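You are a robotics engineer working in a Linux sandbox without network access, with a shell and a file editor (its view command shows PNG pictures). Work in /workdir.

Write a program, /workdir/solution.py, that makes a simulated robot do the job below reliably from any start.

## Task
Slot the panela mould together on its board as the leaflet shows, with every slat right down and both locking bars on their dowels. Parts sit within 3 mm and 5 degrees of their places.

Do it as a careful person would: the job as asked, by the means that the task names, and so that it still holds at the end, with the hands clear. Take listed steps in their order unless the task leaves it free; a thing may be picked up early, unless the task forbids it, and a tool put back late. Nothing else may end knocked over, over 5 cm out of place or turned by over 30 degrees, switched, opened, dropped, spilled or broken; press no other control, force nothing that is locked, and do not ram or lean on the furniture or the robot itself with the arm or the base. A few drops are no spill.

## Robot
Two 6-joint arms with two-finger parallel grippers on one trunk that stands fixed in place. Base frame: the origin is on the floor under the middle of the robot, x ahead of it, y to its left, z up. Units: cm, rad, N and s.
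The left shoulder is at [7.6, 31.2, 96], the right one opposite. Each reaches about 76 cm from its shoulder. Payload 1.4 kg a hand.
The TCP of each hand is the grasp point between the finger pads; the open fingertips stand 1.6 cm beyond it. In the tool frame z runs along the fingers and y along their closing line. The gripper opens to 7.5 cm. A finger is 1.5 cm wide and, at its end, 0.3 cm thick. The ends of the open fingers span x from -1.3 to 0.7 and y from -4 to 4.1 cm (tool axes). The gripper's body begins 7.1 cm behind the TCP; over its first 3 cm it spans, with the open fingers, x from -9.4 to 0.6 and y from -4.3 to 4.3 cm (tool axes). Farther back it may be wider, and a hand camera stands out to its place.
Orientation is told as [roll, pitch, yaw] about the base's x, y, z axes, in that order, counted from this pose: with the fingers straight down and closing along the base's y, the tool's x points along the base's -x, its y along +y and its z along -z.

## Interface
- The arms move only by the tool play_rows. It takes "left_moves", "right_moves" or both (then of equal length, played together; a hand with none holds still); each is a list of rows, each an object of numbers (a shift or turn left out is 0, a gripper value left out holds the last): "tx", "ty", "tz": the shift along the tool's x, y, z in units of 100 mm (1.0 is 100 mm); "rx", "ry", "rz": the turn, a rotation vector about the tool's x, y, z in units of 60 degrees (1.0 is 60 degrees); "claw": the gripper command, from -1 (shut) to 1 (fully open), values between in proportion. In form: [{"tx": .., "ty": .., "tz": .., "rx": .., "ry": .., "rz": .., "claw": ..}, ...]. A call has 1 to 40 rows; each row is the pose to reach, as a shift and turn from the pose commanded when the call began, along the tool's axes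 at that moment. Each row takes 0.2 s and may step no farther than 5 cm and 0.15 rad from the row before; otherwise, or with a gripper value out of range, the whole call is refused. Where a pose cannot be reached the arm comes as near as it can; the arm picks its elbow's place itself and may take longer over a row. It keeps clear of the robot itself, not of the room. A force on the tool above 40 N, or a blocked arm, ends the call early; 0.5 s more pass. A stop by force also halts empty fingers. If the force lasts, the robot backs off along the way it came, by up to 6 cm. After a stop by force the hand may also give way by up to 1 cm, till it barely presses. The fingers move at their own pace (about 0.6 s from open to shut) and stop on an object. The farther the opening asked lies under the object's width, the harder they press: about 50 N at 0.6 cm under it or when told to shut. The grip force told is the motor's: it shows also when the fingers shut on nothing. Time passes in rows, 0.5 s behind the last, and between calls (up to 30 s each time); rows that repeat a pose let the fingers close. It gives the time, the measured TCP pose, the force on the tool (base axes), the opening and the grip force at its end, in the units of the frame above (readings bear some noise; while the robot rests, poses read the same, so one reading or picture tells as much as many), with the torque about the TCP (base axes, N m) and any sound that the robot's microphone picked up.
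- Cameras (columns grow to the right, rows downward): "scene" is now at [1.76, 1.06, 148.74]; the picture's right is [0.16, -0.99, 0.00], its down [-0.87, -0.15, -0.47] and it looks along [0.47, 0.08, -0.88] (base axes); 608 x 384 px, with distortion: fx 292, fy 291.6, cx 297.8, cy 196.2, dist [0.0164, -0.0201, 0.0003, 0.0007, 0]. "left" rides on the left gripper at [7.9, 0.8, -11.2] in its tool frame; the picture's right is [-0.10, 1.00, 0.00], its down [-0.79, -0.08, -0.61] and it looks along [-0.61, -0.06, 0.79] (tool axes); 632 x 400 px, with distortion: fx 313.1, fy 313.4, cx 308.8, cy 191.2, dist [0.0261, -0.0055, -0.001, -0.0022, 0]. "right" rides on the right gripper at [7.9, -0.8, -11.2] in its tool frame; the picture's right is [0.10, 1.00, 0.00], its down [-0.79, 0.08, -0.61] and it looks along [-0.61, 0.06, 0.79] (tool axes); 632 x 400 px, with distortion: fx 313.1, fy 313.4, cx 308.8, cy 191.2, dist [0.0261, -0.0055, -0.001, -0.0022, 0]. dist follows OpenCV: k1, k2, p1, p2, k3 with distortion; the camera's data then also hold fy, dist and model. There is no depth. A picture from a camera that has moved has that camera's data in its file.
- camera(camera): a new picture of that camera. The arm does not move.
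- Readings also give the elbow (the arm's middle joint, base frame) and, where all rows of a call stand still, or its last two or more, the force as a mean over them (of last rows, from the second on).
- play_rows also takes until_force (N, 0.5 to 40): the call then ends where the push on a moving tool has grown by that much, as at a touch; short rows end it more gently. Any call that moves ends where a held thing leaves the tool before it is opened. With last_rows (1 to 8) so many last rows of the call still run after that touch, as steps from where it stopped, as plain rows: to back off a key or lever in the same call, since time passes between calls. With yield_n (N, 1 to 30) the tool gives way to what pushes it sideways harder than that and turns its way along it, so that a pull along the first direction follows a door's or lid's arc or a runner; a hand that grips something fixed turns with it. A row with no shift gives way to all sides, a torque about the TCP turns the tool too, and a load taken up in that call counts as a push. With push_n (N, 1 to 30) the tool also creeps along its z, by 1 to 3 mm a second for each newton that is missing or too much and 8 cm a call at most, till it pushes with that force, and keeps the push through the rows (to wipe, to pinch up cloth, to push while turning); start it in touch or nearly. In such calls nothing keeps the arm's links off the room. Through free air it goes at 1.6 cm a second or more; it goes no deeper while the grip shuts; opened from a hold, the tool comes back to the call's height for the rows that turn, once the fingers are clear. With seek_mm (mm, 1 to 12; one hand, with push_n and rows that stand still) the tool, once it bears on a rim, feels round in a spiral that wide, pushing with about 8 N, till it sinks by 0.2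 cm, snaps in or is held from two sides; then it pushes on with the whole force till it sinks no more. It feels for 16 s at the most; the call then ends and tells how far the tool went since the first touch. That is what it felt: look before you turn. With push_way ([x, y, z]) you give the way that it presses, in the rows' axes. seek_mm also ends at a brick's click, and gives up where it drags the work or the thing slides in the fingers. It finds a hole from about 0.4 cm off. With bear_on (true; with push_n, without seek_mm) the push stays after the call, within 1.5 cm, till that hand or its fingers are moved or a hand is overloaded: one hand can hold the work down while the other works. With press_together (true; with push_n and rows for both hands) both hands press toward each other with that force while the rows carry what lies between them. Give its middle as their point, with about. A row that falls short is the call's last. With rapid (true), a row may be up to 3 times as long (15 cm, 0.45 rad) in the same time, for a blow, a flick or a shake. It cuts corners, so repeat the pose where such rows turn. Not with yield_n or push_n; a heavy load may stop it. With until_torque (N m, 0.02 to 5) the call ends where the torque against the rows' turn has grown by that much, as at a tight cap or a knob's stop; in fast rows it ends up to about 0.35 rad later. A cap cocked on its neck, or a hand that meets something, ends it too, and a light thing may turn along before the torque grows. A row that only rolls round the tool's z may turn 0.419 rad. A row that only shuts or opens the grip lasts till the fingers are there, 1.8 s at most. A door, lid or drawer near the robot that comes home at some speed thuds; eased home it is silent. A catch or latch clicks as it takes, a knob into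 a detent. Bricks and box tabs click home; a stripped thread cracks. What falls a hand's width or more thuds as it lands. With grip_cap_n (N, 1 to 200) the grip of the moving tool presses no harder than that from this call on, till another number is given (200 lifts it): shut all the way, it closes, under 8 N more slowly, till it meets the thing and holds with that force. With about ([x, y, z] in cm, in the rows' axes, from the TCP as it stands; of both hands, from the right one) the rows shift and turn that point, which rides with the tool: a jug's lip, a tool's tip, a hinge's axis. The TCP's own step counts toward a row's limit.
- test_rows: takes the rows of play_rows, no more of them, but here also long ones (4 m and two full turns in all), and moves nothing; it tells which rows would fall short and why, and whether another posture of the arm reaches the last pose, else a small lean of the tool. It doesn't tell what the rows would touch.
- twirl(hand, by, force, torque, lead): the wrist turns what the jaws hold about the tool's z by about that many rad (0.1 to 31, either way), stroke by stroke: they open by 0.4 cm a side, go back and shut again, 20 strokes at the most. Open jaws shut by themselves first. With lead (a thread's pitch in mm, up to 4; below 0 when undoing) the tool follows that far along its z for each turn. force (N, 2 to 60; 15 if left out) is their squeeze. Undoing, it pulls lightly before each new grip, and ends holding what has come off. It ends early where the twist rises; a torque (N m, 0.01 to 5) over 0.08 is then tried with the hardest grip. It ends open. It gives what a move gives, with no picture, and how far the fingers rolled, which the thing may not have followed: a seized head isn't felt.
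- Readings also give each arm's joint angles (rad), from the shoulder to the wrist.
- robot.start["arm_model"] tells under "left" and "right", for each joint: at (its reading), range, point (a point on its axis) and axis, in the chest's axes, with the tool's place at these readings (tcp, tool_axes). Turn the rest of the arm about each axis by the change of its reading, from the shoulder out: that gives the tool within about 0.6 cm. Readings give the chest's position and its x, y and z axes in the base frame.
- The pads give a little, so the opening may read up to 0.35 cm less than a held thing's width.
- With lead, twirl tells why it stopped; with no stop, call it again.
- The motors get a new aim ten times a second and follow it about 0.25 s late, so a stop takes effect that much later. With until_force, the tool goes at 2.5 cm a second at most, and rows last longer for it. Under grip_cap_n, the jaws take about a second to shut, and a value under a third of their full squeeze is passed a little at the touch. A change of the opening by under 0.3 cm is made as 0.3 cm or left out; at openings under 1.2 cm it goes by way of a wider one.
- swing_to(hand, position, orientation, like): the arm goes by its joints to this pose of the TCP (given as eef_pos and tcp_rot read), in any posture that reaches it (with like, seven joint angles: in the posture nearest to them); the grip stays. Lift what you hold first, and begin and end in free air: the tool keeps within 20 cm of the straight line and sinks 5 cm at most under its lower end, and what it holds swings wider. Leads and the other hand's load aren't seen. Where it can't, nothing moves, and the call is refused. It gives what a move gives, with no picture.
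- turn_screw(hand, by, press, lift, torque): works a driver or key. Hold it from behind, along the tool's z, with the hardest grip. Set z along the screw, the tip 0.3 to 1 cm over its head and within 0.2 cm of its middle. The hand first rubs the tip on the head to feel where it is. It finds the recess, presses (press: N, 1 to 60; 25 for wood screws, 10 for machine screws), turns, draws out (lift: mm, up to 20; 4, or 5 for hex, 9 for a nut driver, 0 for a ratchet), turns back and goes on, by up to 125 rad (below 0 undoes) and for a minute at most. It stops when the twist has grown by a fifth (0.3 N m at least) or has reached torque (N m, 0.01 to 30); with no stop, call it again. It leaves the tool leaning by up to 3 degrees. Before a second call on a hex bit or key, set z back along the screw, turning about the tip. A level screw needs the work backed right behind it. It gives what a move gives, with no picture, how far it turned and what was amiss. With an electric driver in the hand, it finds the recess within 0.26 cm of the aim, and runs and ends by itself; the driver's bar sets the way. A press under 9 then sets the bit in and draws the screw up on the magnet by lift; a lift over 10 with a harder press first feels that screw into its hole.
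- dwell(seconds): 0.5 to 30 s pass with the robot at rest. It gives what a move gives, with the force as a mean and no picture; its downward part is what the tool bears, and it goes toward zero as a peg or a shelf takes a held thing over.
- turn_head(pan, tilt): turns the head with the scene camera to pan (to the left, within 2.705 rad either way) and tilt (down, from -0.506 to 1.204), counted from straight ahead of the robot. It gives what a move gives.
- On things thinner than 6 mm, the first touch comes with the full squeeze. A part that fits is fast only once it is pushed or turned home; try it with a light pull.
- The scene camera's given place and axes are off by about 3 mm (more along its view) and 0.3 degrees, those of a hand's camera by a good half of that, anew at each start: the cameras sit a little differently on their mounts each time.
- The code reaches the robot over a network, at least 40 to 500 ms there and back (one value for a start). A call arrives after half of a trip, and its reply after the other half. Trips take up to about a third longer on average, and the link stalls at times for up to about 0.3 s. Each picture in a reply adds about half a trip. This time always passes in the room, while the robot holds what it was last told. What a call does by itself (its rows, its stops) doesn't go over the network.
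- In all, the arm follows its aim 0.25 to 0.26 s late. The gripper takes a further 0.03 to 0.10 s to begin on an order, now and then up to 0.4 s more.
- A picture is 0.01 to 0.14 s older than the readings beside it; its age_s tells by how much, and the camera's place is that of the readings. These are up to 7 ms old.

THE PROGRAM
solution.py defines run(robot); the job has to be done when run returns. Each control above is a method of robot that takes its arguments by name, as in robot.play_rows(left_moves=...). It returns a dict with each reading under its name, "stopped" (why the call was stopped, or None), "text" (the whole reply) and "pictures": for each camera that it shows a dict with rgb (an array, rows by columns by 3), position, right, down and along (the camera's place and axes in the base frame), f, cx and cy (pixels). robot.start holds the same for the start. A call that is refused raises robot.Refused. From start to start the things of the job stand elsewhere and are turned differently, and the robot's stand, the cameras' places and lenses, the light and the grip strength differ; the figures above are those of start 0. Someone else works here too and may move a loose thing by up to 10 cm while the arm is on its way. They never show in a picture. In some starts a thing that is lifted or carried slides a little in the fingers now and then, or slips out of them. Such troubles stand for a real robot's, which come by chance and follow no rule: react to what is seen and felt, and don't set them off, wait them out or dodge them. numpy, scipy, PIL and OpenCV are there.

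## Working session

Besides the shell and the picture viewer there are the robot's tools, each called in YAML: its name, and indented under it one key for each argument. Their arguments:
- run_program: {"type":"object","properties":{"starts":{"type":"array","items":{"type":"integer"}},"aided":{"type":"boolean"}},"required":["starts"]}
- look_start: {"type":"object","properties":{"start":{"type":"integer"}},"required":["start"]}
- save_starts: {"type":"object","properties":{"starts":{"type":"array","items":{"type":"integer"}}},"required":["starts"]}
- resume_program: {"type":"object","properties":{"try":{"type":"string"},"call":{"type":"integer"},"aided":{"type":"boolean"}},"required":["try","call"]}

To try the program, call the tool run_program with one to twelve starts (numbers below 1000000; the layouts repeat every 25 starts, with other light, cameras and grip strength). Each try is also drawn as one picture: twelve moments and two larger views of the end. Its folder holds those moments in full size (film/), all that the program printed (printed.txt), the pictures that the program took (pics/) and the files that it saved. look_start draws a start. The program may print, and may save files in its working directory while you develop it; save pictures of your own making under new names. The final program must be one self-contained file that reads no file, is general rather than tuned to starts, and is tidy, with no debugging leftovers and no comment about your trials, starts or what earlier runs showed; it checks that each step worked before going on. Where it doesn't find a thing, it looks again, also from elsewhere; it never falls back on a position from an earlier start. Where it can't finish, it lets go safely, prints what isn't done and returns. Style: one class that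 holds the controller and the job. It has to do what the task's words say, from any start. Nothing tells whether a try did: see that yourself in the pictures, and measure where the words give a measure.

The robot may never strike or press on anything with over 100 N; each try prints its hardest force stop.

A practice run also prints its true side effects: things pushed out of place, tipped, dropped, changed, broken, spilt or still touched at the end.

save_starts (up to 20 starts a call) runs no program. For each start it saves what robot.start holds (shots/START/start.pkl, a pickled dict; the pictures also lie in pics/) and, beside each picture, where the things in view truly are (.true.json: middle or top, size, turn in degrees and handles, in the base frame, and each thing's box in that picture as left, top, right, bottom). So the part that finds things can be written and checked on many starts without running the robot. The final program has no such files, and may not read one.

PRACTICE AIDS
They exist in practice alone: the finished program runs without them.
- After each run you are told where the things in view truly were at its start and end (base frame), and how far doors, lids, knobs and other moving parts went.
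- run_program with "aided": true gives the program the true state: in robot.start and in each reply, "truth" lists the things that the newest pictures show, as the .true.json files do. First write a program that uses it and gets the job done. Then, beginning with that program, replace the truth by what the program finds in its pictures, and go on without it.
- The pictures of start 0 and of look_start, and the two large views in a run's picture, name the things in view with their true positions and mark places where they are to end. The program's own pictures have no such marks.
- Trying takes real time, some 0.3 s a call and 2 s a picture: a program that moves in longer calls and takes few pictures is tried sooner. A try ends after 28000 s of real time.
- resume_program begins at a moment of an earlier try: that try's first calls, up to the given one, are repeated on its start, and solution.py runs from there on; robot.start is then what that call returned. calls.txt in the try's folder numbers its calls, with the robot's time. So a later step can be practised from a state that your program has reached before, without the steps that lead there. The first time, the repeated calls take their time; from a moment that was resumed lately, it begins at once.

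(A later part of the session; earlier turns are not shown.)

```bash
cd /workdir/dev; sed -n 420,1002p p2_class.py
```

```text
        return view

    def recover(self, part):
        """Finds a part that has fallen or been moved: from close by, else first with the head's camera."""
        last = self.local(part)
        for attempt in range(3):
            if attempt:
                self.survey([self.board])
                self.hunt(part, [self.backdrop(self.picture())], 8 * attempt)
            spot = np.r_[np.clip(self.where(part)[:2, 3], (40, -50), (66, 55)), self.where(self.table)[2, 3] + 3]
            part.known = False
            arm, views = self.arms[0 if spot[1] > 0 else 1], []
            for heading in (-0.6, 0.6):
                self.hover(arm, spot, heading)
                views.append(self.backdrop(self.picture(arm)))
            if self.hunt(part, views, 4) > 0.66:
                seats = [seat for seat in part.layer.seats + part.layer.rests if seat.part is None]
                self.assign(part, next((seat for seat in seats if self.sits_in(part, seat)), None))
                return
            self.attach(part, self.table, last, np.zeros(6))
            part.known = False
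        raise RuntimeError(f"a {part.name} is not to be seen")

    def sits_in(self, part, seat):
        ends = np.array([(-part.layer.span, 0, 0), (part.layer.span, 0, 0)])
        placed = carry(inv(self.where(seat.fixture) @ seat.place) @ self.where(part), ends)
        misses = placed - ends * np.sign(placed[1, 0])
        upright = self.where(part)[2, 2] > 0.9
        return upright and max(misses[:, 2].max(), np.abs(misses[:, :2]).max()) < (0.5 if seat.entry > 1 else 1.2)

    def lose(self, part):
        self.assign(part, None)
        self.attach(part, self.table, inv(self.where(self.table)) @ self.where(part), np.zeros(6))
        part.known = part.suspect = False

    # ------------------------------------------------------------ moving

    @staticmethod
    def tool_reading(reply, arm):
        turn = Rotation.from_euler("xyz", reply[arm.name + "_tcp_rot"]).as_rotvec()
        return pose(*reply[arm.name + "_eef_pos"], *turn) @ FINGERS_DOWN

    def other(self, arm):
        return self.arms[arm is self.arms[0]]

    def read(self, reply):
        for arm in self.arms:
            angles = np.array(reply[arm.name + "_joint angles"])[JOINTS]
            refined, miss = inverse(arm, inv(arm.shoulder.base) @ self.tool_reading(reply, arm), angles)
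            arm.angles = refined if miss < 0.05 else angles
            arm.opening = reply[arm.name + "_gripper_width"]

    def solve(self, arm, tool, start):
        """The joint readings, near to a start, at which the tool truly has this pose, and by how much they miss it."""
        offsets = self.state[arm.slot]
        goal = inv(self.where(arm.shoulder)) @ tool @ inv(self.local(arm.wrist) @ self.local(arm.tool))
        angles, miss = inverse(arm, goal, start + offsets)
        return angles - offsets, miss

    def play(self, arm, aims):
        """Sends the arm through these joint aims, one to a row, and checks that it still has what it held."""
        steps = []
        for last, aim in zip([arm.aim] + aims, aims):
            step = twist(inv(forward(arm, last)[0]) @ forward(arm, aim)[0])
            steps += list(np.linspace(last, aim, 2 + int(max(norm(step[:3]) / 4, norm(step[3:]) / 0.12)))[1:])
        for first in range(0, len(steps), 40):
            back = inv(forward(arm, arm.aim)[0])
            rows = [dict(zip(ROW_KEYS, map(float, twist(back @ forward(arm, aim)[0]) / ROW_UNITS)), claw=arm.claw)
                    for aim in steps[first:first + 40]]
            reply = self.robot.play_rows(**{arm.name + "_moves": rows})
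            self.read(reply)
            arm.aim = arm.angles if reply["stopped"] else steps[first:first + 40][-1]
            arm.synced &= not reply["stopped"]
            for hand in self.arms:
                if hand.held and hand.opening < hand.grip.width - 0.6:
                    part, hand.held = hand.held, None
                    self.lose(part)
                    raise RuntimeError(f"a {part.name} slipped out of the fingers")
            if reply["stopped"]:
                raise RuntimeError(reply["stopped"])

    def follow(self, arm, path):
        """Takes the joints along a path; their aims lead them by their friction."""
        aims, aim, anchor = [], arm.aim, arm.angles
        for angles in path:
            moving = np.abs(angles - anchor) > 0.002
            aim = np.where(moving, angles + SAG + PLAY * np.sign(angles - anchor), aim)
            anchor = np.where(moving, angles, anchor)
            aims.append(aim)
        self.play(arm, aims)

    @staticmethod
    def shares(rows):
        """The shares of a way done after each row, with a soft start and end, at this many rows of top speed."""
        count = int(np.ceil(1.5 * max(rows, 0.1)))
        return (1 - np.cos(np.pi * np.arange(1, count + 1) / count)) / 2

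    def move(self, arm, tool, pace=1.2):
        """Takes the tool to a pose nearby along a straight line, by at most pace in a row."""
        start = self.where(arm.tool)
        shift, turn = tool[:3, 3] - start[:3, 3], twist(inv(start) @ tool)[3:]
        path = [arm.angles]
        for share in self.shares(max(norm(shift) / pace, norm(turn) / 0.08)):
            path.append(self.solve(arm, pose(*shift * share) @ start @ pose(0, 0, 0, *turn * share), path[-1])[0])
        self.follow(arm, path[1:])

    def depth_under(self, arm, tool):
        """How far the hand and its load reach down below the safe height over all that is on the table."""
        points = hand_cloud(arm.opening, arm.side, arm.mount)[::3]
        if arm.held:
            points = np.vstack([points, carry(self.local(arm.held), arm.held.corners)])
        tops = [carry(self.where(thing), thing.corners)[:, 2].max() for thing in self.standing()]
        return max(tops + [TABLE_HEIGHT + DOWEL_TOP]) + 1.7 - carry(tool, points)[:, 2].min()

    def rise(self, arm):
        tool = self.where(arm.tool)
        if (depth := self.depth_under(arm, tool)) > 0.6:
            self.move(arm, pose(z=depth) @ tool, 1.0)

    def sync(self, arm):
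        """Commands the pose at which the arm stands, so that its command is known again."""
        aim = arm.angles + SAG
        told = arm.shoulder.base @ forward(arm, aim)[0]
        turn = Rotation.from_matrix((told @ FINGERS_DOWN)[:3, :3]).as_euler("xyz")
        with suppress(self.robot.Refused):
            self.read(self.robot.swing_to(hand=arm.name, position=told[:3, 3].tolist(), orientation=turn.tolist()))
            arm.aim, arm.synced = aim, True

    def travel(self, arm, tool):
        """Takes the tool up, over everything on the table, and down to a pose."""
        self.rise(arm)
        arm.watching = False
        if not arm.synced or (np.abs(arm.aim - SAG - arm.angles) > 2 * PLAY + 0.015).any():
            self.note("sync", arm.name, arm.synced, (arm.aim - SAG - arm.angles) * 1000)
            self.sync(arm)
        depth = max(0.0, self.depth_under(arm, tool))
        start, end = self.where(arm.tool)[:3, 3], pose(z=depth) @ tool
        shift, turn = end[:3, 3] - start, self.solve(arm, end, arm.zero)[0] - arm.angles
        shoulder, path = self.where(arm.shoulder), []
        for share in self.shares(max(norm(shift) / (2.2 if arm.held else 3.2), norm(turn) / 0.12)):
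            angles = arm.angles + share * turn
            way = shoulder @ forward(arm, angles + self.state[arm.slot])[0] @ self.local(arm.wrist) @ self.local(arm.tool)
            way[:3, 3] = start + share * shift
            arch = min(2.0, norm(shift) / 10) * np.sin(np.pi * share)
            path.append(self.solve(arm, pose(z=max(0.0, self.depth_under(arm, way) + arch)) @ way, angles)[0])
        self.follow(arm, path)
        if depth > 0.6:
            self.move(arm, tool)

    def park(self, arm, aside=0.0):
        """Takes a hand out of the way: off the table, or over the rack on its side while it holds a part."""
        x, y, _ = self.where(self.long_rack if arm.side > 0 else self.cross_rack)[:3, 3]
        tool = (pose(x, y, 100) if arm.held else pose(25 - aside, (47 + aside) * arm.side, 97)) @ FINGERS_DOWN
        if arm.held:
            tool[:3, :3] = self.where(arm.tool)[:3, :3]
        if norm(tool[:3, 3] - self.where(arm.tool)[:3, 3]) > 3:
            self.travel(arm, tool)

    def make_way(self, arm, spot):
        """Parks a hand that is near to where the other is to work."""
        if arm.side * (self.where(arm.tool)[1, 3] - spot[1]) < 18:
            self.park(arm)
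        arm.watching = False

    def deviation(self, arm, focus, goal):
        return twist(inv(self.where(arm.tool) @ focus) @ goal)

    def nudge(self, arm, focus, goal, weights):
        """One small step of a frame on the tool toward a goal, by those joints that promise the least error."""
        tool, slope = self.locate(arm.tool)
        error = weights * self.deviation(arm, focus, goal)
        slope = weights[:, None] * (adjoint(inv(tool @ focus)) @ slope[:, arm.slot])
        options = []
        for joints in (list(choice) for size in range(1, 7) for choice in combinations(range(6), size)):
            used, step = slope[:, joints], np.zeros(6)
            step[joints] = np.linalg.solve(used.T @ used + 3 * np.eye(len(joints)), used.T @ error)
            options.append((norm(error - slope @ step) ** 2 + 0.5 * norm(used * JITTER[joints]) ** 2, step))
        step = min(options, key=lambda option: option[0])[1]
        step *= min(1.0, 0.05 / (np.abs(step).max() + 1e-9))
        way = np.sign(step)
        lead = np.clip(way * (arm.aim - arm.angles - SAG), 0.8 * PLAY, 2 * PLAY)
        self.play(arm, [np.where(way != 0, arm.angles + SAG + step + way * lead, arm.aim)])

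    def settle(self, arm, focus, goal, weights, tolerance, tries):
        """Steers a frame on the tool onto a goal; gives the weighted error that is left."""
        for _ in range(tries):
            if norm(weights * self.deviation(arm, focus, goal)) < tolerance:
                break
            self.nudge(arm, focus, goal, weights)
        return norm(weights * self.deviation(arm, focus, goal))

    def wiggle(self, arm):
        """Works the joints to and fro about their aims, so that a chamfer can guide the held part."""
        rows = np.arange(1, 22)[:, None]
        sway = np.sin(rows * np.array([1.05, 0.8, 0.8, 0.6, 0.9, 0.7])) * np.minimum(1, (21 - rows) / 8)
        self.play(arm, list(arm.aim + 1.5 * PLAY * sway))

    def set_fingers(self, arm, opening):
        arm.claw = 2 * opening / FULL_OPENING - 1
        self.play(arm, [arm.aim] * 3)

    # ------------------------------------------------------------ planning

    def relief(self, part):
        """The height of whatever stands at each cell of the table, without this part."""
        relief = np.full(GRID_SIZE, self.where(self.table)[2, 3], np.float32)
        pieces = [carry(self.where(thing), piece.corners) for thing in self.standing(part) for piece in thing.shape]
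        for corners in sorted(pieces, key=lambda corners: corners[:, 2].max()):
            cells = np.rint((corners[:, :2] - GRID_CORNER) / GRID_CELL).astype(np.int32)[:, ::-1]
            cv2.fillConvexPoly(relief, cv2.convexHull(cells.copy()), float(corners[:, 2].max()))
        return relief

    def opening(self, grip, place):
        """How wide the fingers open round a part: less between the dowels and slats of the mould."""
        x, y, _ = (inv(self.where(self.board)) @ place)[:3, 3]
        return grip.width + (min(grip.gap, 0.8) if abs(x) < 15 and abs(y) < 9 else grip.gap)

    def strain(self, arm, grip, place, reliefs, lift):
        """A cost for holding a part at a place by a grip and lifting it; infinite where the arm can't do it."""
        tool = place @ grip.tool
        if tool[2, 2] > 0.4:
            return np.inf
        cloud = hand_cloud(self.opening(grip, place), arm.side, arm.mount)
        fingers, points = cloud[:, 2] > -3.5, carry(tool, cloud)
        bare, near, far = (points[:, 2] - height_at(relief, points) for relief in reliefs)
        if bare[fingers].min() < -0.05 or far[~fingers].min() < 0.3:
            return np.inf
        angles, miss = self.solve(arm, tool, arm.zero)
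        if miss > 0.1 or np.minimum(angles - arm.low, arm.high - angles).min() < 0.06:
            return np.inf
        miss = self.solve(arm, pose(z=lift) @ tool, angles)[1]
        crowding = min(1.0, 3 * max(0.0, -near[fingers].min())) + max(0.0, 1.5 - far[~fingers].min())
        return np.inf if miss > 1.5 else 12 * max(0.0, 1.05 - angles[ELBOW]) ** 2 + 2 * miss + crowding

    def holds(self, part, grips, place, reliefs):
        """The cost of each arm and grip, by their numbers, that can take up or set down a part at a place."""
        lift = max(0.0, self.where(self.table)[2, 3] + DOWEL_TOP + 1.7 - carry(place, part.corners)[:, 2].min())
        costs = {(a, g): self.strain(arm, grip, place, reliefs, lift)
                 for (a, arm), (g, grip) in product(enumerate(self.arms), enumerate(grips))
                 if (place @ grip.point)[2, 2] > 0.65}
        return {key: cost for key, cost in costs.items() if np.isfinite(cost)}

    def arrivals(self, part, seat, reliefs):
        """The ways to set a part in a seat, either way round."""
        grips = part.layer.grips
        return [Record(key=(a, g), arm=self.arms[a], grip=grips[g], seat=seat, place=place, cost=cost + grips[g].cost)
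                for place in (seat.place, seat.place @ pose(rz=np.pi))
                for (a, g), cost in self.holds(part, grips, self.where(seat.fixture) @ place, reliefs).items()]

    def handover(self, part, starts, arrivals, reliefs):
        """The best way for one hand to take a part and hold it out for the other, which can set it down."""
        meetings = [pose(x, 3, self.where(self.table)[2, 3] + 16, rz=yaw) @ pose(rx=roll) for x, yaw, roll in
                    product((45, 51), np.arange(8) * np.pi / 4, np.radians((-85, -50, -25, 25, 50, 85)))]
        pairs, costs = [], {}
        for (cost, arm, grip), end in product(starts, arrivals):
            if arm is not end.arm:
                pairs.append((cost + end.cost, arm, grip, end))
        plans = []
        for cost, arm, grip, end in sorted(pairs, key=lambda pair: pair[0]):
            hands = (arm, grip), (end.arm, end.grip)
            first, second = (carry(g.tool, hand_cloud(g.width + g.gap, a.side, a.mount)) for a, g in hands)
            if KDTree(first).query(second, distance_upper_bound=1.8)[0].min() < 1.8:
                continue
            for a, g in hands:
                if (a.name, id(g)) not in costs:
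                    costs[a.name, id(g)] = np.array([self.strain(a, g, place, reliefs, 0) +
                                                     (place @ g.tool)[2, 2] + 1 for place in meetings])
            both = sum(costs[a.name, id(g)] for a, g in hands)
            if np.isfinite(both.min()):
                plans.append(Record(cost=cost + both.min(), arm=arm, grip=grip, meeting=meetings[both.argmin()], end=end))
            if len(plans) > 12 or len(costs) > 60:
                break
        return min(plans, key=lambda plan: plan.cost, default=None)

    def plan(self, part, seat):
        """The next move of a part toward a seat: straight there, to a stop on the way, or into the other hand."""
        layer, relief = part.layer, self.relief(part)
        reliefs = [cv2.dilate(relief, np.ones((size, size))) for size in (1, 5, 13)]
        holder = next((arm for arm in self.arms if arm.held is part), None)
        if holder:
            starts = {(a, g): 0.0 for (a, arm), (g, grip) in product(enumerate(self.arms), enumerate(layer.grips))
                      if arm is holder and grip is holder.grip}
        else:
            starts = self.holds(part, layer.grips, self.where(part), reliefs)

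        def cheapest(begins, ends):
            return min((Record(cost=begins[end.key] + end.cost, arm=end.arm, grip=end.grip, meeting=None, end=end)
                        for end in ends if end.key in begins), key=lambda plan: plan.cost, default=None)

        last = self.arrivals(part, seat, reliefs)
        ends, plan = list(last), cheapest(starts, last)
        if plan and plan.cost < DETOUR + 0.5:
            return plan
        for stop in layer.seats + layer.rests:
            if stop.part is None and stop is not seat:
                onward = cheapest(self.holds(part, layer.grips, self.where(stop.fixture) @ stop.place, reliefs), last)
                for end in self.arrivals(part, stop, reliefs) if onward else ():
                    end.cost += onward.cost + DETOUR
                    ends.append(end)
        plan = cheapest(starts, ends)
        if plan or not ends:
            return plan
        if holder:
            return self.handover(part, [(0.0, holder, holder.grip)], ends, reliefs)
        grips = layer.grips + layer.rescues
        starts = [(cost + grips[g].cost, self.arms[a], grips[g])
                  for (a, g), cost in self.holds(part, grips, self.where(part), reliefs).items()]
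        return self.handover(part, starts, ends, reliefs)

    # ------------------------------------------------------------ handling a part

    def pick(self, part, arm, grip):
        """Takes a part where it lies, or out of the other hand."""
        giver, focus = self.other(arm), inv(grip.tool) @ grip.point
        weights = np.array([1, 1, 0.7, 5, 5, 5])

        def point(height):
            return self.where(part) @ grip.point @ pose(z=height)

        if giver.held is not part:
            self.make_way(giver, point(0)[:3, 3])
        opening = self.opening(grip, self.where(part))
        self.rise(arm)
        arm.claw = 2 * opening / FULL_OPENING - 1
        self.travel(arm, point(7) @ inv(focus))
        self.doubt(part, (0.1, 0.1, 0.02, 0.01, 0.003, 0.005))
        self.look(arm, part)
        self.move(arm, point(grip.depth + 1.1) @ inv(focus))
        self.look(arm, part)
        for height, tries in ((grip.depth + 0.4, 6), (grip.depth - 0.2, 3), (grip.depth / 2 - 0.1, 2), (0, 3)):
            self.settle(arm, focus, point(height), weights, 0.18, tries)
            if self.deviation(arm, focus, point(height))[2] < -0.5:
                break
        else:
            self.set_fingers(arm, 0)
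        self.note("grip", part, arm.opening, self.deviation(arm, focus, point(0))[:3])
        if not -0.35 < arm.opening - grip.width < 0.25:
            self.set_fingers(arm, opening)
            self.move(arm, point(5) @ inv(focus))
            raise RuntimeError(f"the fingers missed a {part.name}")
        offset = twist(inv(self.where(arm.tool)) @ self.where(part) @ grip.tool) * (1, 0, 1, 0, 1, 0)
        self.attach(part, arm.tool, pose(*offset) @ inv(grip.tool), 0.6 * SLIDE + (0, 0.02, 0, 0.005, 0, 0.005), grip.tool)
        self.assign(part, None)
        arm.held, arm.grip = part, grip
        if giver.held is part:
            giver.held = None
            self.set_fingers(giver, giver.grip.width + giver.grip.gap)
            away = inv(giver.grip.tool) @ giver.grip.point
            self.move(giver, self.where(giver.tool) @ away @ pose(z=6) @ inv(away))
            self.park(giver)
        self.rise(arm)

    def lower(self, part, arm, seat, place):
        """Lines a held part up over a seat and lowers it in; tells whether the seat has taken it."""
        span, bottom = part.layer.span, pose(z=part.corners[:, 2].min())
        weights = np.array([1, 1, 0.4, 2, span / 2, max(4, span)])
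        aside = np.zeros(2)

        def goal(height):
            return self.where(seat.fixture) @ place @ pose(*aside, height)

        def steer(height, tolerance, tries):
            return self.settle(arm, self.local(part) @ bottom, goal(height) @ bottom, weights, tolerance, tries)

        def look():
            self.look(arm, seat.fixture)
            if self.match(part) < 0.4:
                raise RuntimeError(f"a {part.name} sits askew in the fingers")

        def ends():
            return carry(inv(goal(0)) @ self.where(part), [(-span, 0, 0), (span, 0, 0)])[:, 2]

        self.make_way(self.other(arm), goal(0)[:3, 3])
        self.travel(arm, goal(max(seat.entry, seat.first_entry) + 2.5) @ inv(self.local(part)))
        self.watch(self.other(arm), goal(2)[:3, 3])
        self.doubt(part, 0.5 * SLIDE, arm.grip.tool)
        look()
        if seat.first_entry:
            self.move(arm, goal(seat.first_entry + 0.7) @ inv(self.local(part)))
            steer(seat.first_entry + 0.4, 0.15, 6)
        for attempt in range(4):
            self.move(arm, goal(seat.entry + 0.8) @ inv(self.local(part)), 0.8)
            steer(seat.entry + 0.5, 0.18, 6)
            for _ in range(4):
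                look()
                error = steer(seat.entry + 0.35, 0.1, 0)
                if error > 0.12:
                    steer(seat.entry + 0.35, 0.1, 8)
                if error < 0.18:
                    break
            self.note("over", part, seat, place)
            for depth in (0.0, 0.35, 0.7) if seat.entry else ():
                steer(seat.entry - depth, 0.12, 2)
            if seat.entry and ends().mean() > seat.entry - 0.45:
                self.note("blocked", part, ends())
                self.wiggle(arm)
            if not seat.entry or ends().mean() < seat.entry - 0.45:
                self.move(arm, goal(-0.6) @ inv(self.local(part)), 0.6)
            for stuck in (False, True):
                if stuck:
                    self.wiggle(arm)
                self.doubt(part, 0.5 * SLIDE, arm.grip.tool)
                self.doubt(seat.fixture, 0.5 * SHIFT)
                self.doubt(arm.wrist, (0.1, 0.1, 0.1, 0.004, 0.004, 0.004))
                look()
                self.note("pressed", part, seat, place)
                offset = norm((inv(goal(0)) @ self.where(part))[:2, 3] + aside)
                if ends().max() < 0.6 or offset > 0.45:
                    break
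            if offset < 0.45 and ends().max() < max(0.6, seat.entry - 0.45 * (attempt == 0)):
                return True
            aside = self.random.normal(0, 0.07, 2)
        return False

    def release(self, part, arm):
        """Lets a part go and takes the hand up."""
        self.play(arm, [arm.angles + SAG])
        opening, arm.held = arm.grip.width + 0.65, None
        self.attach(part, self.table, inv(self.where(self.table)) @ self.where(part), (0.15, 0.15, 0.3, 0.03, 0.03, 0.015))
        self.set_fingers(arm, opening)
        self.move(arm, pose(z=6.5) @ self.where(arm.tool), 1.0)

    def check(self, views, part, seat):
        """Sees in pictures whether a part is right down in a seat; else where it is, or that it is lost."""
        now = inv(self.where(seat.fixture)) @ self.where(part)
        place = max((seat.place, seat.place @ pose(rz=np.pi)), key=lambda place: place[:3, 0] @ now[:3, 0])
        self.fit_best(views, [part], [
            (0, partial(self.attach, part, seat.fixture, place, SEATED)),
            (4, partial(self.attach, part, seat.fixture, now, (0.2, 0.2, 0.5, 0.05, 0.05, 0.02)))])
        self.note("released", part, seat, place)
        if self.match(part) < 0.45:
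            self.lose(part)
        else:
            self.assign(part, seat if self.sits_in(part, seat) else None)
        return part.seat is seat

    def place(self, part, end):
        """Sets a held part into a seat and checks it there."""
        arm, seat = end.arm, end.seat
        if not self.lower(part, arm, seat, end.place):
            raise RuntimeError(f"a {part.name} does not go into its place")
        self.release(part, arm)
        self.doubt(seat.fixture, 0.5 * SHIFT)
        if not self.check(self.look(arm, seat.fixture, part), part, seat):
            raise RuntimeError(f"a {part.name} is not right down in its place")

    def put_down(self, arm):
        """Lowers whatever a hand holds onto the lowest spot of the rack on its side, and lets go."""
        part, rack = arm.held, self.where(self.long_rack if arm.side > 0 else self.cross_rack)
        relief, points = self.relief(part), outline(part.shape)[:, 0]

        def fall(tool):
            there = carry(tool @ self.local(part), points)
            return (there[:, 2] - height_at(relief, there)).min()

        self.park(self.other(arm))
        self.rise(arm)
        tool, middle = self.where(arm.tool), self.where(part)[:3, 3]
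        options = [pose(*(spot - middle) * (1, 1, 0)) @ tool
                   for spot in carry(rack, [(0, y, 0) for y in np.arange(-2, 3) * RACK_PITCH])]
        self.travel(arm, max(options, key=lambda option: fall(option) - 3 * self.solve(arm, option, arm.zero)[1]))
        self.move(arm, pose(z=-fall(self.where(arm.tool))) @ self.where(arm.tool), 0.6)
        self.release(part, arm)
        self.lose(part)

    # ------------------------------------------------------------ the job

    def advance(self, layer):
        """Does the next thing toward filling a layer's seats, the first free one that can be served."""
        held = [arm.held for arm in self.arms if arm.held]
        for number, seat in enumerate(layer.seats):
            placed = [other.part for other in layer.seats if other.part]
            loose = [part for part in layer.parts if part.known and not any(part is other for other in placed)]
            loose.sort(key=lambda part: part.seat is not None)
            later = [other.part for other in layer.seats[number + 1:] if other.part and other.waiting]
            for part in (held or later + loose) if seat.part is None else ():
                if plan := self.plan(part, seat):
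                    return self.carry_out(part, plan, seat)
        if not held:
            raise RuntimeError(f"no {layer.name} can be brought to its place")
        self.put_down(next(arm for arm in self.arms if arm.held))

    def carry_out(self, part, plan, seat):
        """Moves a part as planned; until it is set down, the move counts against the part and the grip."""
        self.note("plan", part, plan)
        part.mishaps, part.suspect = part.mishaps + 1, True
        plan.grip.cost += 0.5
        if not plan.arm.held:
            self.pick(part, plan.arm, plan.grip)
        if plan.meeting is not None:
            self.park(plan.end.arm)
            self.travel(plan.arm, plan.meeting @ plan.grip.tool)
            self.doubt(part, SLIDE, plan.grip.tool)
            self.fit_best([self.picture(plan.arm)], [part])
            self.pick(part, plan.end.arm, plan.end.grip)
        self.place(part, plan.end)
        plan.grip.cost -= 0.5
        part.mishaps, part.suspect, plan.end.seat.waiting = 0, False, plan.end.seat is not seat

    def round_up(self):
        """Sets down a held part that keeps failing, and searches for the parts whose places are in doubt."""
        for arm in self.arms:
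            if arm.held and arm.held.mishaps >= 2:
                arm.held.mishaps = 0
                self.put_down(arm)
        if any(arm.held for arm in self.arms):
            return
        for part in self.parts:
            in_mould = part.seat and part.seat.fixture is self.board
            if part.known and (part.suspect or part.absences >= 3 and not in_mould):
                self.note("absent", part)
                self.lose(part)
        for part in self.parts:
            if not part.known:
                self.recover(part)

    def inspect(self):
        """Looks over the finished mould from both sides and checks every part once more."""
        views = []
        for arm in self.arms:
            self.park(arm)
        for arm, x in zip(self.arms, (-4, 4)):
            self.watch(arm, (self.where(self.board) @ pose(x, 0, SLAT_TOP))[:3, 3])
            views.append(self.sight(arm, self.board))
        if not all(views):
            raise RuntimeError("the board is not where it was")
        for part in self.parts:
            self.fit_best(views, [part])
            if self.match(part) < 0.55:
                self.check(views, part, part.seat)
        return self.next_layer() is None

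    def next_layer(self):
        return next((layer for layer in self.layers if not all(seat.part for seat in layer.seats)), None)

    def explore(self):
        """Finds the board and the racks, and looks at each rack from close by."""
        self.survey([self.board, self.long_rack, self.cross_rack])
        for arm, rack in zip(self.arms[::-1], (self.cross_rack, self.long_rack)):
            self.hover(arm, self.where(rack)[:3, 3])
            self.look(arm, rack)

    def build(self):
        """Goes on, through setbacks, until the mould is finished or nothing helps any more."""
        explored, setbacks = False, 0
        for _ in range(40):
            try:
                if not explored:
                    self.explore()
                    explored = True
                elif setbacks:
                    self.survey([self.board])
                self.round_up()
                if layer := self.next_layer():
                    self.advance(layer)
                elif self.inspect():
                    return
                setbacks = 0
            except (RuntimeError, self.robot.Refused) as trouble:
                print("Setback:", trouble)
                self.note("setback", trouble)
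                setbacks += 1
                if setbacks == 8:
                    return

    def note(self, *args):
        pass

    def run(self):
        self.build()
        for arm in self.arms:
            for step in (self.put_down, self.park) if arm.held else (self.park,):
                try:
                    step(arm)
                except (RuntimeError, self.robot.Refused) as trouble:
                    print("Setback:", trouble)
        for layer in self.layers:
            if missing := sum(seat.part is None for seat in layer.seats):
                print(f"Not done: {missing} of {len(layer.seats)} {layer.name}s are not in place.")


def run(robot):
    MouldBuilder(robot).run()
```

```bash
cd /workdir/dev; cat hooks.py; cat rp.py; cat mk.sh; cat /tmp/ed.py; cat fr.py; cat stat.py; ls /workdir /workdir/runs
```

```text
# ================= development hooks =================
import pickle, time, traceback, sys
np.set_printoptions(precision=2, suppress=True, linewidth=220)
class Spy:
    def __init__(s, robot):
        s.r=robot; s.start=robot.start; s.Refused=robot.Refused; s.n=0; s.truth=robot.start.get('truth'); s.last=robot.start; s.calls=[]; s.seen={}; s.pic=None; s.events=[]
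    def __getattr__(s,k):
        f=getattr(s.r,k)
        def g(**kw):
            s.n+=1
            try: r=f(**kw)
            except s.Refused as e:
                s.n-=1; print(f'   #{s.n} REFUSED',k,e); s.events.append(f'#{s.n}refused'); raise
            if k=='camera': s.pic=r['pictures'][kw['camera']]; s.truth=r.get('truth')
            else: s.last=r
            s.calls.append((s.n,k,kw,{a:b for a,b in r.items() if a not in('pictures',)}))
            for t in r.get('truth') or []:
                if 'rack' in t['name'] or 'board' in t['name']:
                    o=s.seen.get(t['name']); c=np.r_[t['centre'][:2],t['yaw']/10]
                    if o is None or norm(c-o)>0.35:
                        s.seen[t['name']]=c
                        if o is not None: print(f'   #{s.n} MOVED',t['name'],o,c); s.events.append(f'#{s.n}moved {t["name"]} {norm(c-o):.1f}')
            if r.get('stopped'): print(f'   #{s.n} STOPPED',r['stopped'])
            return r
        return g
def deg(t): return np.r_[t[:3],np.degrees(t[3:])]
TRUE={'board':'mould board','long rack':'long slat rack','cross rack':'cross slat rack'}
class Dev(MouldBuilder):
    def __init__(s,robot):
        s.snaps=[]; s.tag=''
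        super().__init__(Spy(robot))
    def snapshot(s):
        return pickle.dumps({k:v for k,v in s.__dict__.items() if k not in('robot','snaps')})
    def true_of(s,th):
        c=[t for t in (s.robot.truth or []) if t['name']==TRUE.get(th.name,th.name)]
        w=s.where(th)[:3,3]
        return min(c,key=lambda t:norm(np.array(t['centre'])[:2]-w[:2])) if c else None
    def close_snap(s):
        if s.snaps and 'after' not in s.snaps[-1]:
            sn=s.snaps[-1]; sn['after']=s.snapshot()
            if VERBOSE: print(f'  [{len(s.snaps)-1}] #{sn["n"]} t={sn["t"]:.0f} {(sn["arm"] or "head")[0]} {sn["where"][0]}<{sn["where"][1]}',' '.join(f'{t.name[0]}{t.name.split()[-1][0]}{t.found/(t.shown+2):.2f}/{t.shown:.0f}' for t in s.things if t.shown>3 and t.known),f'cpu{time.process_time()-sn["cpu"]:.1f}')
    def picture(s,arm=None):
        s.close_snap()
        view=super().picture(arm)
        p=dict(s.robot.pic); p['rgb']=cv2.imencode('.png',p['rgb'])[1]
        f=sys._getframe(1); names=[]
        while f and len(names)<4:
            if f.f_code.co_name not in names[-1:]: names.append(f.f_code.co_name)
            f=f.f_back
        s.snaps.append(dict(n=s.robot.n,before=s.snapshot(),pic=p,hidden=np.packbits(view.hidden),arm=arm and arm.name,truth=s.robot.truth,where=names,t=s.robot.last['t'],cpu=time.process_time()))
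        return view
    def play(s,arm,aims):
        s.close_snap(); return super().play(arm,aims)
    def settle(s,arm,focus,goal,weights,tolerance,tries):
        n=s.robot.n; e0=s.deviation(arm,focus,goal); r=super().settle(arm,focus,goal,weights,tolerance,tries)
        if VERBOSE>1: print(f'     settle #{n}+{s.robot.n-n}',deg(e0),'->',deg(s.deviation(arm,focus,goal)),r)
        return r
    def watch(s,arm,spot):
        super().watch(arm,spot)
        if not arm.watching: print("   no lookout"); s.robot.events.append(f"#{s.robot.n}nolookout")
    def note(s,tag,part=None,*args):
        if tag in('pressed','released','over'):
            seat,place=args
            rel=deg(twist(inv(s.where(seat.fixture)@place)@s.where(part))); tb,tp=s.true_of(seat.fixture),s.true_of(part); tr=''
            if tb and tp:
                B=pose(*tb['centre'][:2],tb['foot_top_z'][0],rz=np.radians(tb['yaw']+(0 if seat.fixture is s.board else 90))); tr=carry(inv(B@place),tp['centre']); tr=f"true {tr} yaw {tp['yaw']-tb['yaw']} tilt {tp['tilt']}"
            print(f'   {tag} #{s.robot.n}',rel,f'm{s.match(part):.2f}/{part.shown:.0f}',tr)
        elif tag=='plan':
            p=args[0]; e=p.end
            print(f'== #{s.robot.n} t={s.robot.last["t"]:.0f} {part.name} by {p.arm.name} to {e.seat.fixture.name}',deg(twist(e.place))[[0,1,5]],'grip',deg(twist(p.grip.tool@FINGERS_DOWN)),f'cost {p.cost:.2f}', 'HANDOVER' if p.meeting is not None else '')
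        elif tag=='setback': s.robot.events.append(f'#{s.robot.n}:{str(part)[:45]}')
        elif tag=='hunt':
            t=s.true_of(part); w=s.where(part)
            print(f'   hunt #{s.robot.n}',part.name,np.array(args),w[:3,3],np.degrees(Rotation.from_matrix(w[:3,:3]).as_euler('xyz')),t and (t['centre'],t['yaw'],t['tilt']))
        else:
            print(f'   {tag} #{s.robot.n}',getattr(part,'name',part),*[round(a,2) if isinstance(a,float) else a for a in args])
            if tag in("mismatch","absent"): s.robot.events.append(f'#{s.robot.n}{tag}')
def run(robot):
    d=DEV[-1](robot)
    t0=time.time()
    try: d.run()
    except Exception: traceback.print_exc(file=sys.stdout); d.robot.events.append('CRASH '+traceback.format_exc()[-200:])
    d.close_snap()
    print(' '*4000); print('real',round(time.time()-t0),'t',round(d.robot.last['t']),'calls',d.robot.n,'pics',len(d.snaps),'seated',[sum(s.part is not None for s in l.seats) for l in d.layers],'; '.join(d.robot.events)[:700])
    pickle.dump(dict(snaps=d.snaps,calls=d.robot.calls,start={k:v for k,v in robot.start.items()},end=d.snapshot()),open('log.pkl','wb'))
DEV=[Dev]
"""offline replay helpers"""
import sys,pickle,json,time,glob
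exec(open('/workdir/dev/p1_tools.py').read()+open('/workdir/dev/p2_class.py').read()+open('/workdir/dev/ov.py').read())
np.set_printoptions(precision=2,suppress=True,linewidth=220)
def deg(t): return np.r_[t[:3],np.degrees(t[3:])]
def load(run):
    return pickle.load(open(glob.glob(f'/workdir/runs/{run}*/log.pkl')[0],'rb'))
def thaw(blob):
    b=MouldBuilder.__new__(MouldBuilder); b.__dict__.update(pickle.loads(blob)); return b
def restore(sn,after=False):
    b=thaw(sn['after' if after else 'before'])
    p=dict(sn['pic']); p['rgb']=cv2.imdecode(p['rgb'],1)
    v=prepare(p); v.hidden=np.unpackbits(sn['hidden']).reshape(v.hidden.shape)
    arm=next((a for a in b.arms if a.name==sn['arm']),None)
    v.frame,v.mount=(arm.wrist,arm.mount) if arm else (b.head,np.eye(4))
    return b,v,arm
def sheet(ims,cols,out='/workdir/pics/o.png'):
    h=max(i.shape[0] for i in ims); w=max(i.shape[1] for i in ims)
    ims=[np.pad(i,((0,h-i.shape[0]),(0,w-i.shape[1]),(0,0))) for i in ims]
    while len(ims)%cols: ims.append(np.zeros_like(ims[0]))
    cv2.imwrite(out,np.vstack([np.hstack(ims[i:i+cols]) for i in range(0,len(ims),cols)]))
if sys.argv[0].endswith('rp.py'):
    # rp.py run scale cols idx[b|n]...   b: before the fit, n: no overlay
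    L=load(sys.argv[1]); sc=float(sys.argv[2]); ims=[]
    for a in sys.argv[4:]:
        i=int(a.rstrip('bn')); b,v,arm=restore(L['snaps'][i],a[-1]!='b')
        im=overlay(b,v,2,arm is not None,[] if a[-1]=='n' else None)
        im=cv2.resize(im,None,fx=sc/2,fy=sc/2,interpolation=cv2.INTER_AREA)
        cv2.putText(im,f"{a} {L['snaps'][i]['where'][:2]}",(5,15),0,0.5,(0,255,255),1); ims.append(im)
    sheet(ims,int(sys.argv[3]))
#!/bin/sh
# usage: mk.sh VERBOSE [extra.py]
cd /workdir/dev
( cat p1_tools.py; echo; echo; cat p2_class.py; echo; echo "VERBOSE=$1"; cat hooks.py; [ -n "$2" ] && cat $2 ) > ../solution.py
python3 -m py_compile ../solution.py && rm -rf ../__pycache__
import re
def sub(s,a,b,n=1):
    assert s.count(a)>=1,a
    assert n!=1 or s.count(a)==1,('many',a)
    return s.replace(a,b)
def between(s,a,b,new):
    i=s.index(a); j=s.index(b,i); return s[:i]+new+s[j:]
exec(open('/workdir/dev/rp.py').read())
import os
def extract(run):
    L=load(run); b=thaw(L['end']); out=[]
    b.read(L['start']); aims={}
    for n,k,kw,r in L['calls']:
        if k=='camera': continue
        prev={a.name:a.angles.copy() for a in b.arms}; b.read(r)
        for ai,a in enumerate(b.arms):
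            if k=='swing_to' and kw['hand']==a.name:
                T=pose(*kw['position'],*Rotation.from_euler('xyz',kw['orientation']).as_rotvec())@FINGERS_DOWN
                aims[a.name]=inverse(a,inv(a.shoulder.base)@T,a.angles)[0]
            rows=kw.get(a.name+'_moves')
            if rows and a.name in aims:
                if r['stopped']: del aims[a.name]; continue
                T=forward(a,aims[a.name])[0]@pose(*np.array([rows[-1][q] for q in ROW_KEYS])*ROW_UNITS)
                new=inverse(a,T,a.angles)[0]
                out.append(np.r_[ai,n,len(rows),aims[a.name],new,prev[a.name],a.angles,r[a.name+'_finger_force']]); aims[a.name]=new
    return np.array(out)
runs=['008_start1','008_start2','008_start5','008_start7']+[f'009_start{i}' for i in (8,9,10,12,13,14,15)]
if not os.path.exists('/tmp/fr.pkl'): pickle.dump({r:extract(r) for r in runs},open('/tmp/fr.pkl','wb'))
D=pickle.load(open('/tmp/fr.pkl','rb'))
if sys.argv[0].endswith('fr.py'):
  np.set_printoptions(precision=0,suppress=True,linewidth=200)
  for r,d in D.items():
    for ai in (0,1):
        x=d[(d[:,0]==ai)&(d[:,2]==1)]; a0,a1,q0,q1=x[:,3:9],x[:,9:15],x[:,15:21],x[:,21:27]
        res=[]
        for s in (1,-1):
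            m=(s*(q1-q0)>0.0015)&(s*(a1-a0)>0)
            res.append([np.median((a1-q1)[m[:,j],j])*1000 for j in range(6)]+[np.std((a1-q1)[m[:,j],j])*1000 for j in range(6)])
        res=np.array(res)
        print(r[4:],'LR'[ai],len(x),'play',(res[0,:6]-res[1,:6])/2,'sag',res[:,:6].mean(0),'sd',res[:,6:].mean(0))
  d=D['009_start12']; x=d[(d[:,1]>=259)&(d[:,1]<=266)]
  for row in x: print(row[1],'daim',(row[9:15]-row[3:9])*1000,'dq',(row[21:27]-row[15:21])*1000,'lead',(row[9:15]-row[21:27])*1000)
import sys,re,glob,numpy as np
np.set_printoptions(precision=2,suppress=True,linewidth=200)
rows={}
for f in sorted(sum((glob.glob(f'/workdir/runs/{r}*/printed.txt') for r in sys.argv[1:]),[])):
    name=None; lines=open(f).read().split('\n')
    for k,l in enumerate(lines):
        if l.startswith('=='): name=l.split()[3]
        m=re.match(r'\s+over #(\d+) \[(.*?)\] m.*true \[\[(.*?)\]\] yaw (\S+) tilt (\d+)',l)
        if m:
            e=np.array(m[2].split(),float); t=np.array(m[3].split(),float); blocked='blocked' in lines[k+1]
            rows.setdefault(name,[]).append(np.r_[e[:2],t[:2],int(m[5]),blocked])
            if blocked: print(f.split('/')[3],name,l[:130].strip(),'|',lines[k+1].strip(),'|',next(x for x in lines[k:] if 'pressed' in x)[11:52])
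for n,r in rows.items():
    r=np.array(r); print(n,len(r),'est rms',np.sqrt((r[:,:2]**2).mean(0)),'true rms',np.sqrt((r[:,2:5]**2).mean(0)),'max',np.abs(r[:,2:5]).max(0),'blocked',r[:,5].sum())
/workdir:
dev
pics
runs
shots
solution.py
start0

/workdir/runs:
002_start1
003_start0
004_start0
004_start2
004_start4
005_start0
006_start1
006_start2
006_start3
006_start4
006_start5
006_start6
007_start1
007_start2
007_start3
007_start4
008_start1
008_start2
008_start5
008_start7
009_start10
009_start11
009_start12
009_start13
009_start14
009_start15
009_start8
009_start9
```

```bash
cd /workdir/dev; cat ov.py; grep -n "hunt\|Setback\|==" /workdir/runs/009_start11/printed.txt | head -50; python3 rp.py 009_start11 1 2 47n 48n 49n 56n && echo ok
```

```text
def overlay(b, view, scale=2, rot=False, things=None):
    """draw the expected edges on the undistorted picture"""
    im=np.clip(view.colour-12,0,255).astype(np.uint8)[:,:,::-1]
    im=(255*(im/255.)**0.75).astype(np.uint8)
    im=cv2.resize(im,None,fx=scale,fy=scale,interpolation=cv2.INTER_CUBIC)
    hid=cv2.resize(view.hidden,None,fx=scale,fy=scale,interpolation=cv2.INTER_NEAREST)>0
    im[hid]=(im[hid]*0.7).astype(np.uint8)
    things=[t for t in b.things if t.known] if things is None else things
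    e=b.edges(view,things) if things else None
    if e and len(e.owner):
        off,clear,_=nearest_edges(view,e,2.5)
        for p,o,c,w in zip(e.pixels,off,clear,e.sure):
            q=((p+0.5)*scale-0.5)
            col=(0,255,0) if abs(o)<1.1 and c>0.3 else ((0,0,255) if c>0.3 else (255,255,0))
            cv2.circle(im,(int(q[0]*16),int(q[1]*16)),14*scale//2+4,col,-1,cv2.LINE_AA,4)
    return im[::-1,::-1].copy() if rot else im
8:== #11 t=29 long slat by left to board [0.  6.2 0. ] grip [ -2.7   -0.77   1.91  31.3  -31.3   85.99] cost 1.81 
25:== #59 t=85 long slat by left to board [0. 0. 0.] grip [ -2.7   -0.53   2.02  23.51 -23.51  87.75] cost 0.85 
40:== #99 t=130 long slat by left to board [ 0.  -6.2  0. ] grip [ -2.7   -0.28   2.1   15.69 -15.69  89.  ] cost 0.27 
55:== #139 t=178 cross slat by right to board [ 5.4  0.  90. ] grip [ -3.76   0.     1.97   0.   -35.     0.  ] cost 4.47 
71:== #183 t=246 cross slat by left to board [-10.8   0.   90. ] grip [ -3.76   0.     1.97   0.   -35.     0.  ] cost 1.10 
77:Setback: a cross slat slipped out of the fingers
81:   hunt #205 cross slat [ 0.65 98.84] [75.59 21.79 77.26] [-123.5   -14.06 -118.76] ([57.5, 11.0, 80.8], -3.0, 90)
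84:   hunt #209 cross slat [ 0.73 21.9 ] [34.09 20.85 74.77] [ 34.45 -15.31 -96.78] ([57.5, 11.0, 80.8], -3.0, 90)
87:   hunt #213 cross slat [ 0.59 73.94] [47.89 13.64 76.87] [ 34.94  13.   -77.85] ([57.5, 11.0, 80.8], -3.0, 90)
90:   hunt #217 cross slat [ 0.71 22.42] [32.92 11.78 77.45] [-33.23   9.03  85.78] ([57.5, 11.0, 80.8], -3.0, 90)
93:   hunt #221 cross slat [ 0.55 54.04] [34.22 18.45 74.46] [-8.48  4.88 88.76] ([57.5, 11.0, 80.8], -3.0, 90)
94:Setback: a cross slat is not to be seen
98:   hunt #228 cross slat [ 0.69 50.35] [75.24 15.94 76.61] [  55.17   -8.61 -110.38] ([57.5, 11.0, 80.8], -3.0, 90)
99:== #228 t=358 cross slat by right to board [ 5.4  0.  90. ] grip [ -2.96   0.     1.97   0.   -35.     0.  ] cost 4.41 
115:== #278 t=444 cross slat by left to board [-10.8   0.   90. ] grip [ -2.96   0.     1.97   0.   -35.     0.  ] cost 1.20 
132:== #323 t=509 cross slat by right to board [-5.4  0.  90. ] grip [ -4.09   0.     1.76   0.   -50.     0.  ] cost 3.69 
190:Setback: a cross slat does not go into its place
192:== #581 t=773 cross slat by right to board [-5.4  0.  90. ] grip [ -4.09   0.     1.76   0.   -50.     0.  ] cost 4.52 
247:Setback: a cross slat does not go into its place
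251:   hunt #833 cross slat [  0.88 149.09] [ 50.18 -16.39  76.17] [88.34 -0.63  6.3 ] ([50.4, -16.3, 76.8], 7.0, 90)
252:== #833 t=1031 cross slat by right to board [ -5.4   0.  -90. ] grip [ -3.1    1.31  -1.55 -80.18 -80.18 -61.52] cost 1.78 HANDOVER
317:Setback: a cross slat does not go into its place
319:== #1110 t=1355 cross slat by left to board [ -5.4   0.  -90. ] grip [  3.38  -0.     2.1   31.26  -0.   177.27] cost 0.57 
374:Setback: a cross slat does not go into its place
378:   hunt #1362 cross slat [  0.98 116.  ] [52.88 42.19 77.74] [   0.15   -0.16 -176.62] ([53.0, 42.3, 78.3], -177.0, 0)
379:== #1362 t=1616 cross slat by left to board [ -5.4   0.  -90. ] grip [  2.71  -0.     2.07  38.96  -0.   175.73] cost 0.49 
437:Setback: a cross slat does not go into its place
439:== #1618 t=1857 cross slat by left to board [ -5.4   0.  -90. ] grip [  2.71  -0.     2.07  38.96  -0.   175.73] cost 0.99 
495:Setback: a cross slat does not go into its place
499:   hunt #1869 cross slat [  0.95 112.4 ] [51.36 37.26 77.21] [   0.16   -3.64 -175.37] ([51.4, 37.3, 77.8], -175.0, 4)
500:== #1869 t=2100 cross slat by left to board [ -5.4   0.  -90. ] grip [  3.51  -0.     2.07  38.96  -0.   175.73] cost 0.57 
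558:Setback: a cross slat does not go into its place
560:== #2121 t=2341 cross slat by left to board [ -5.4   0.  -90. ] grip [  3.51  -0.     2.07  38.96  -0.   175.73] cost 1.07 
584:Setback: a board is not where it was
ok
```

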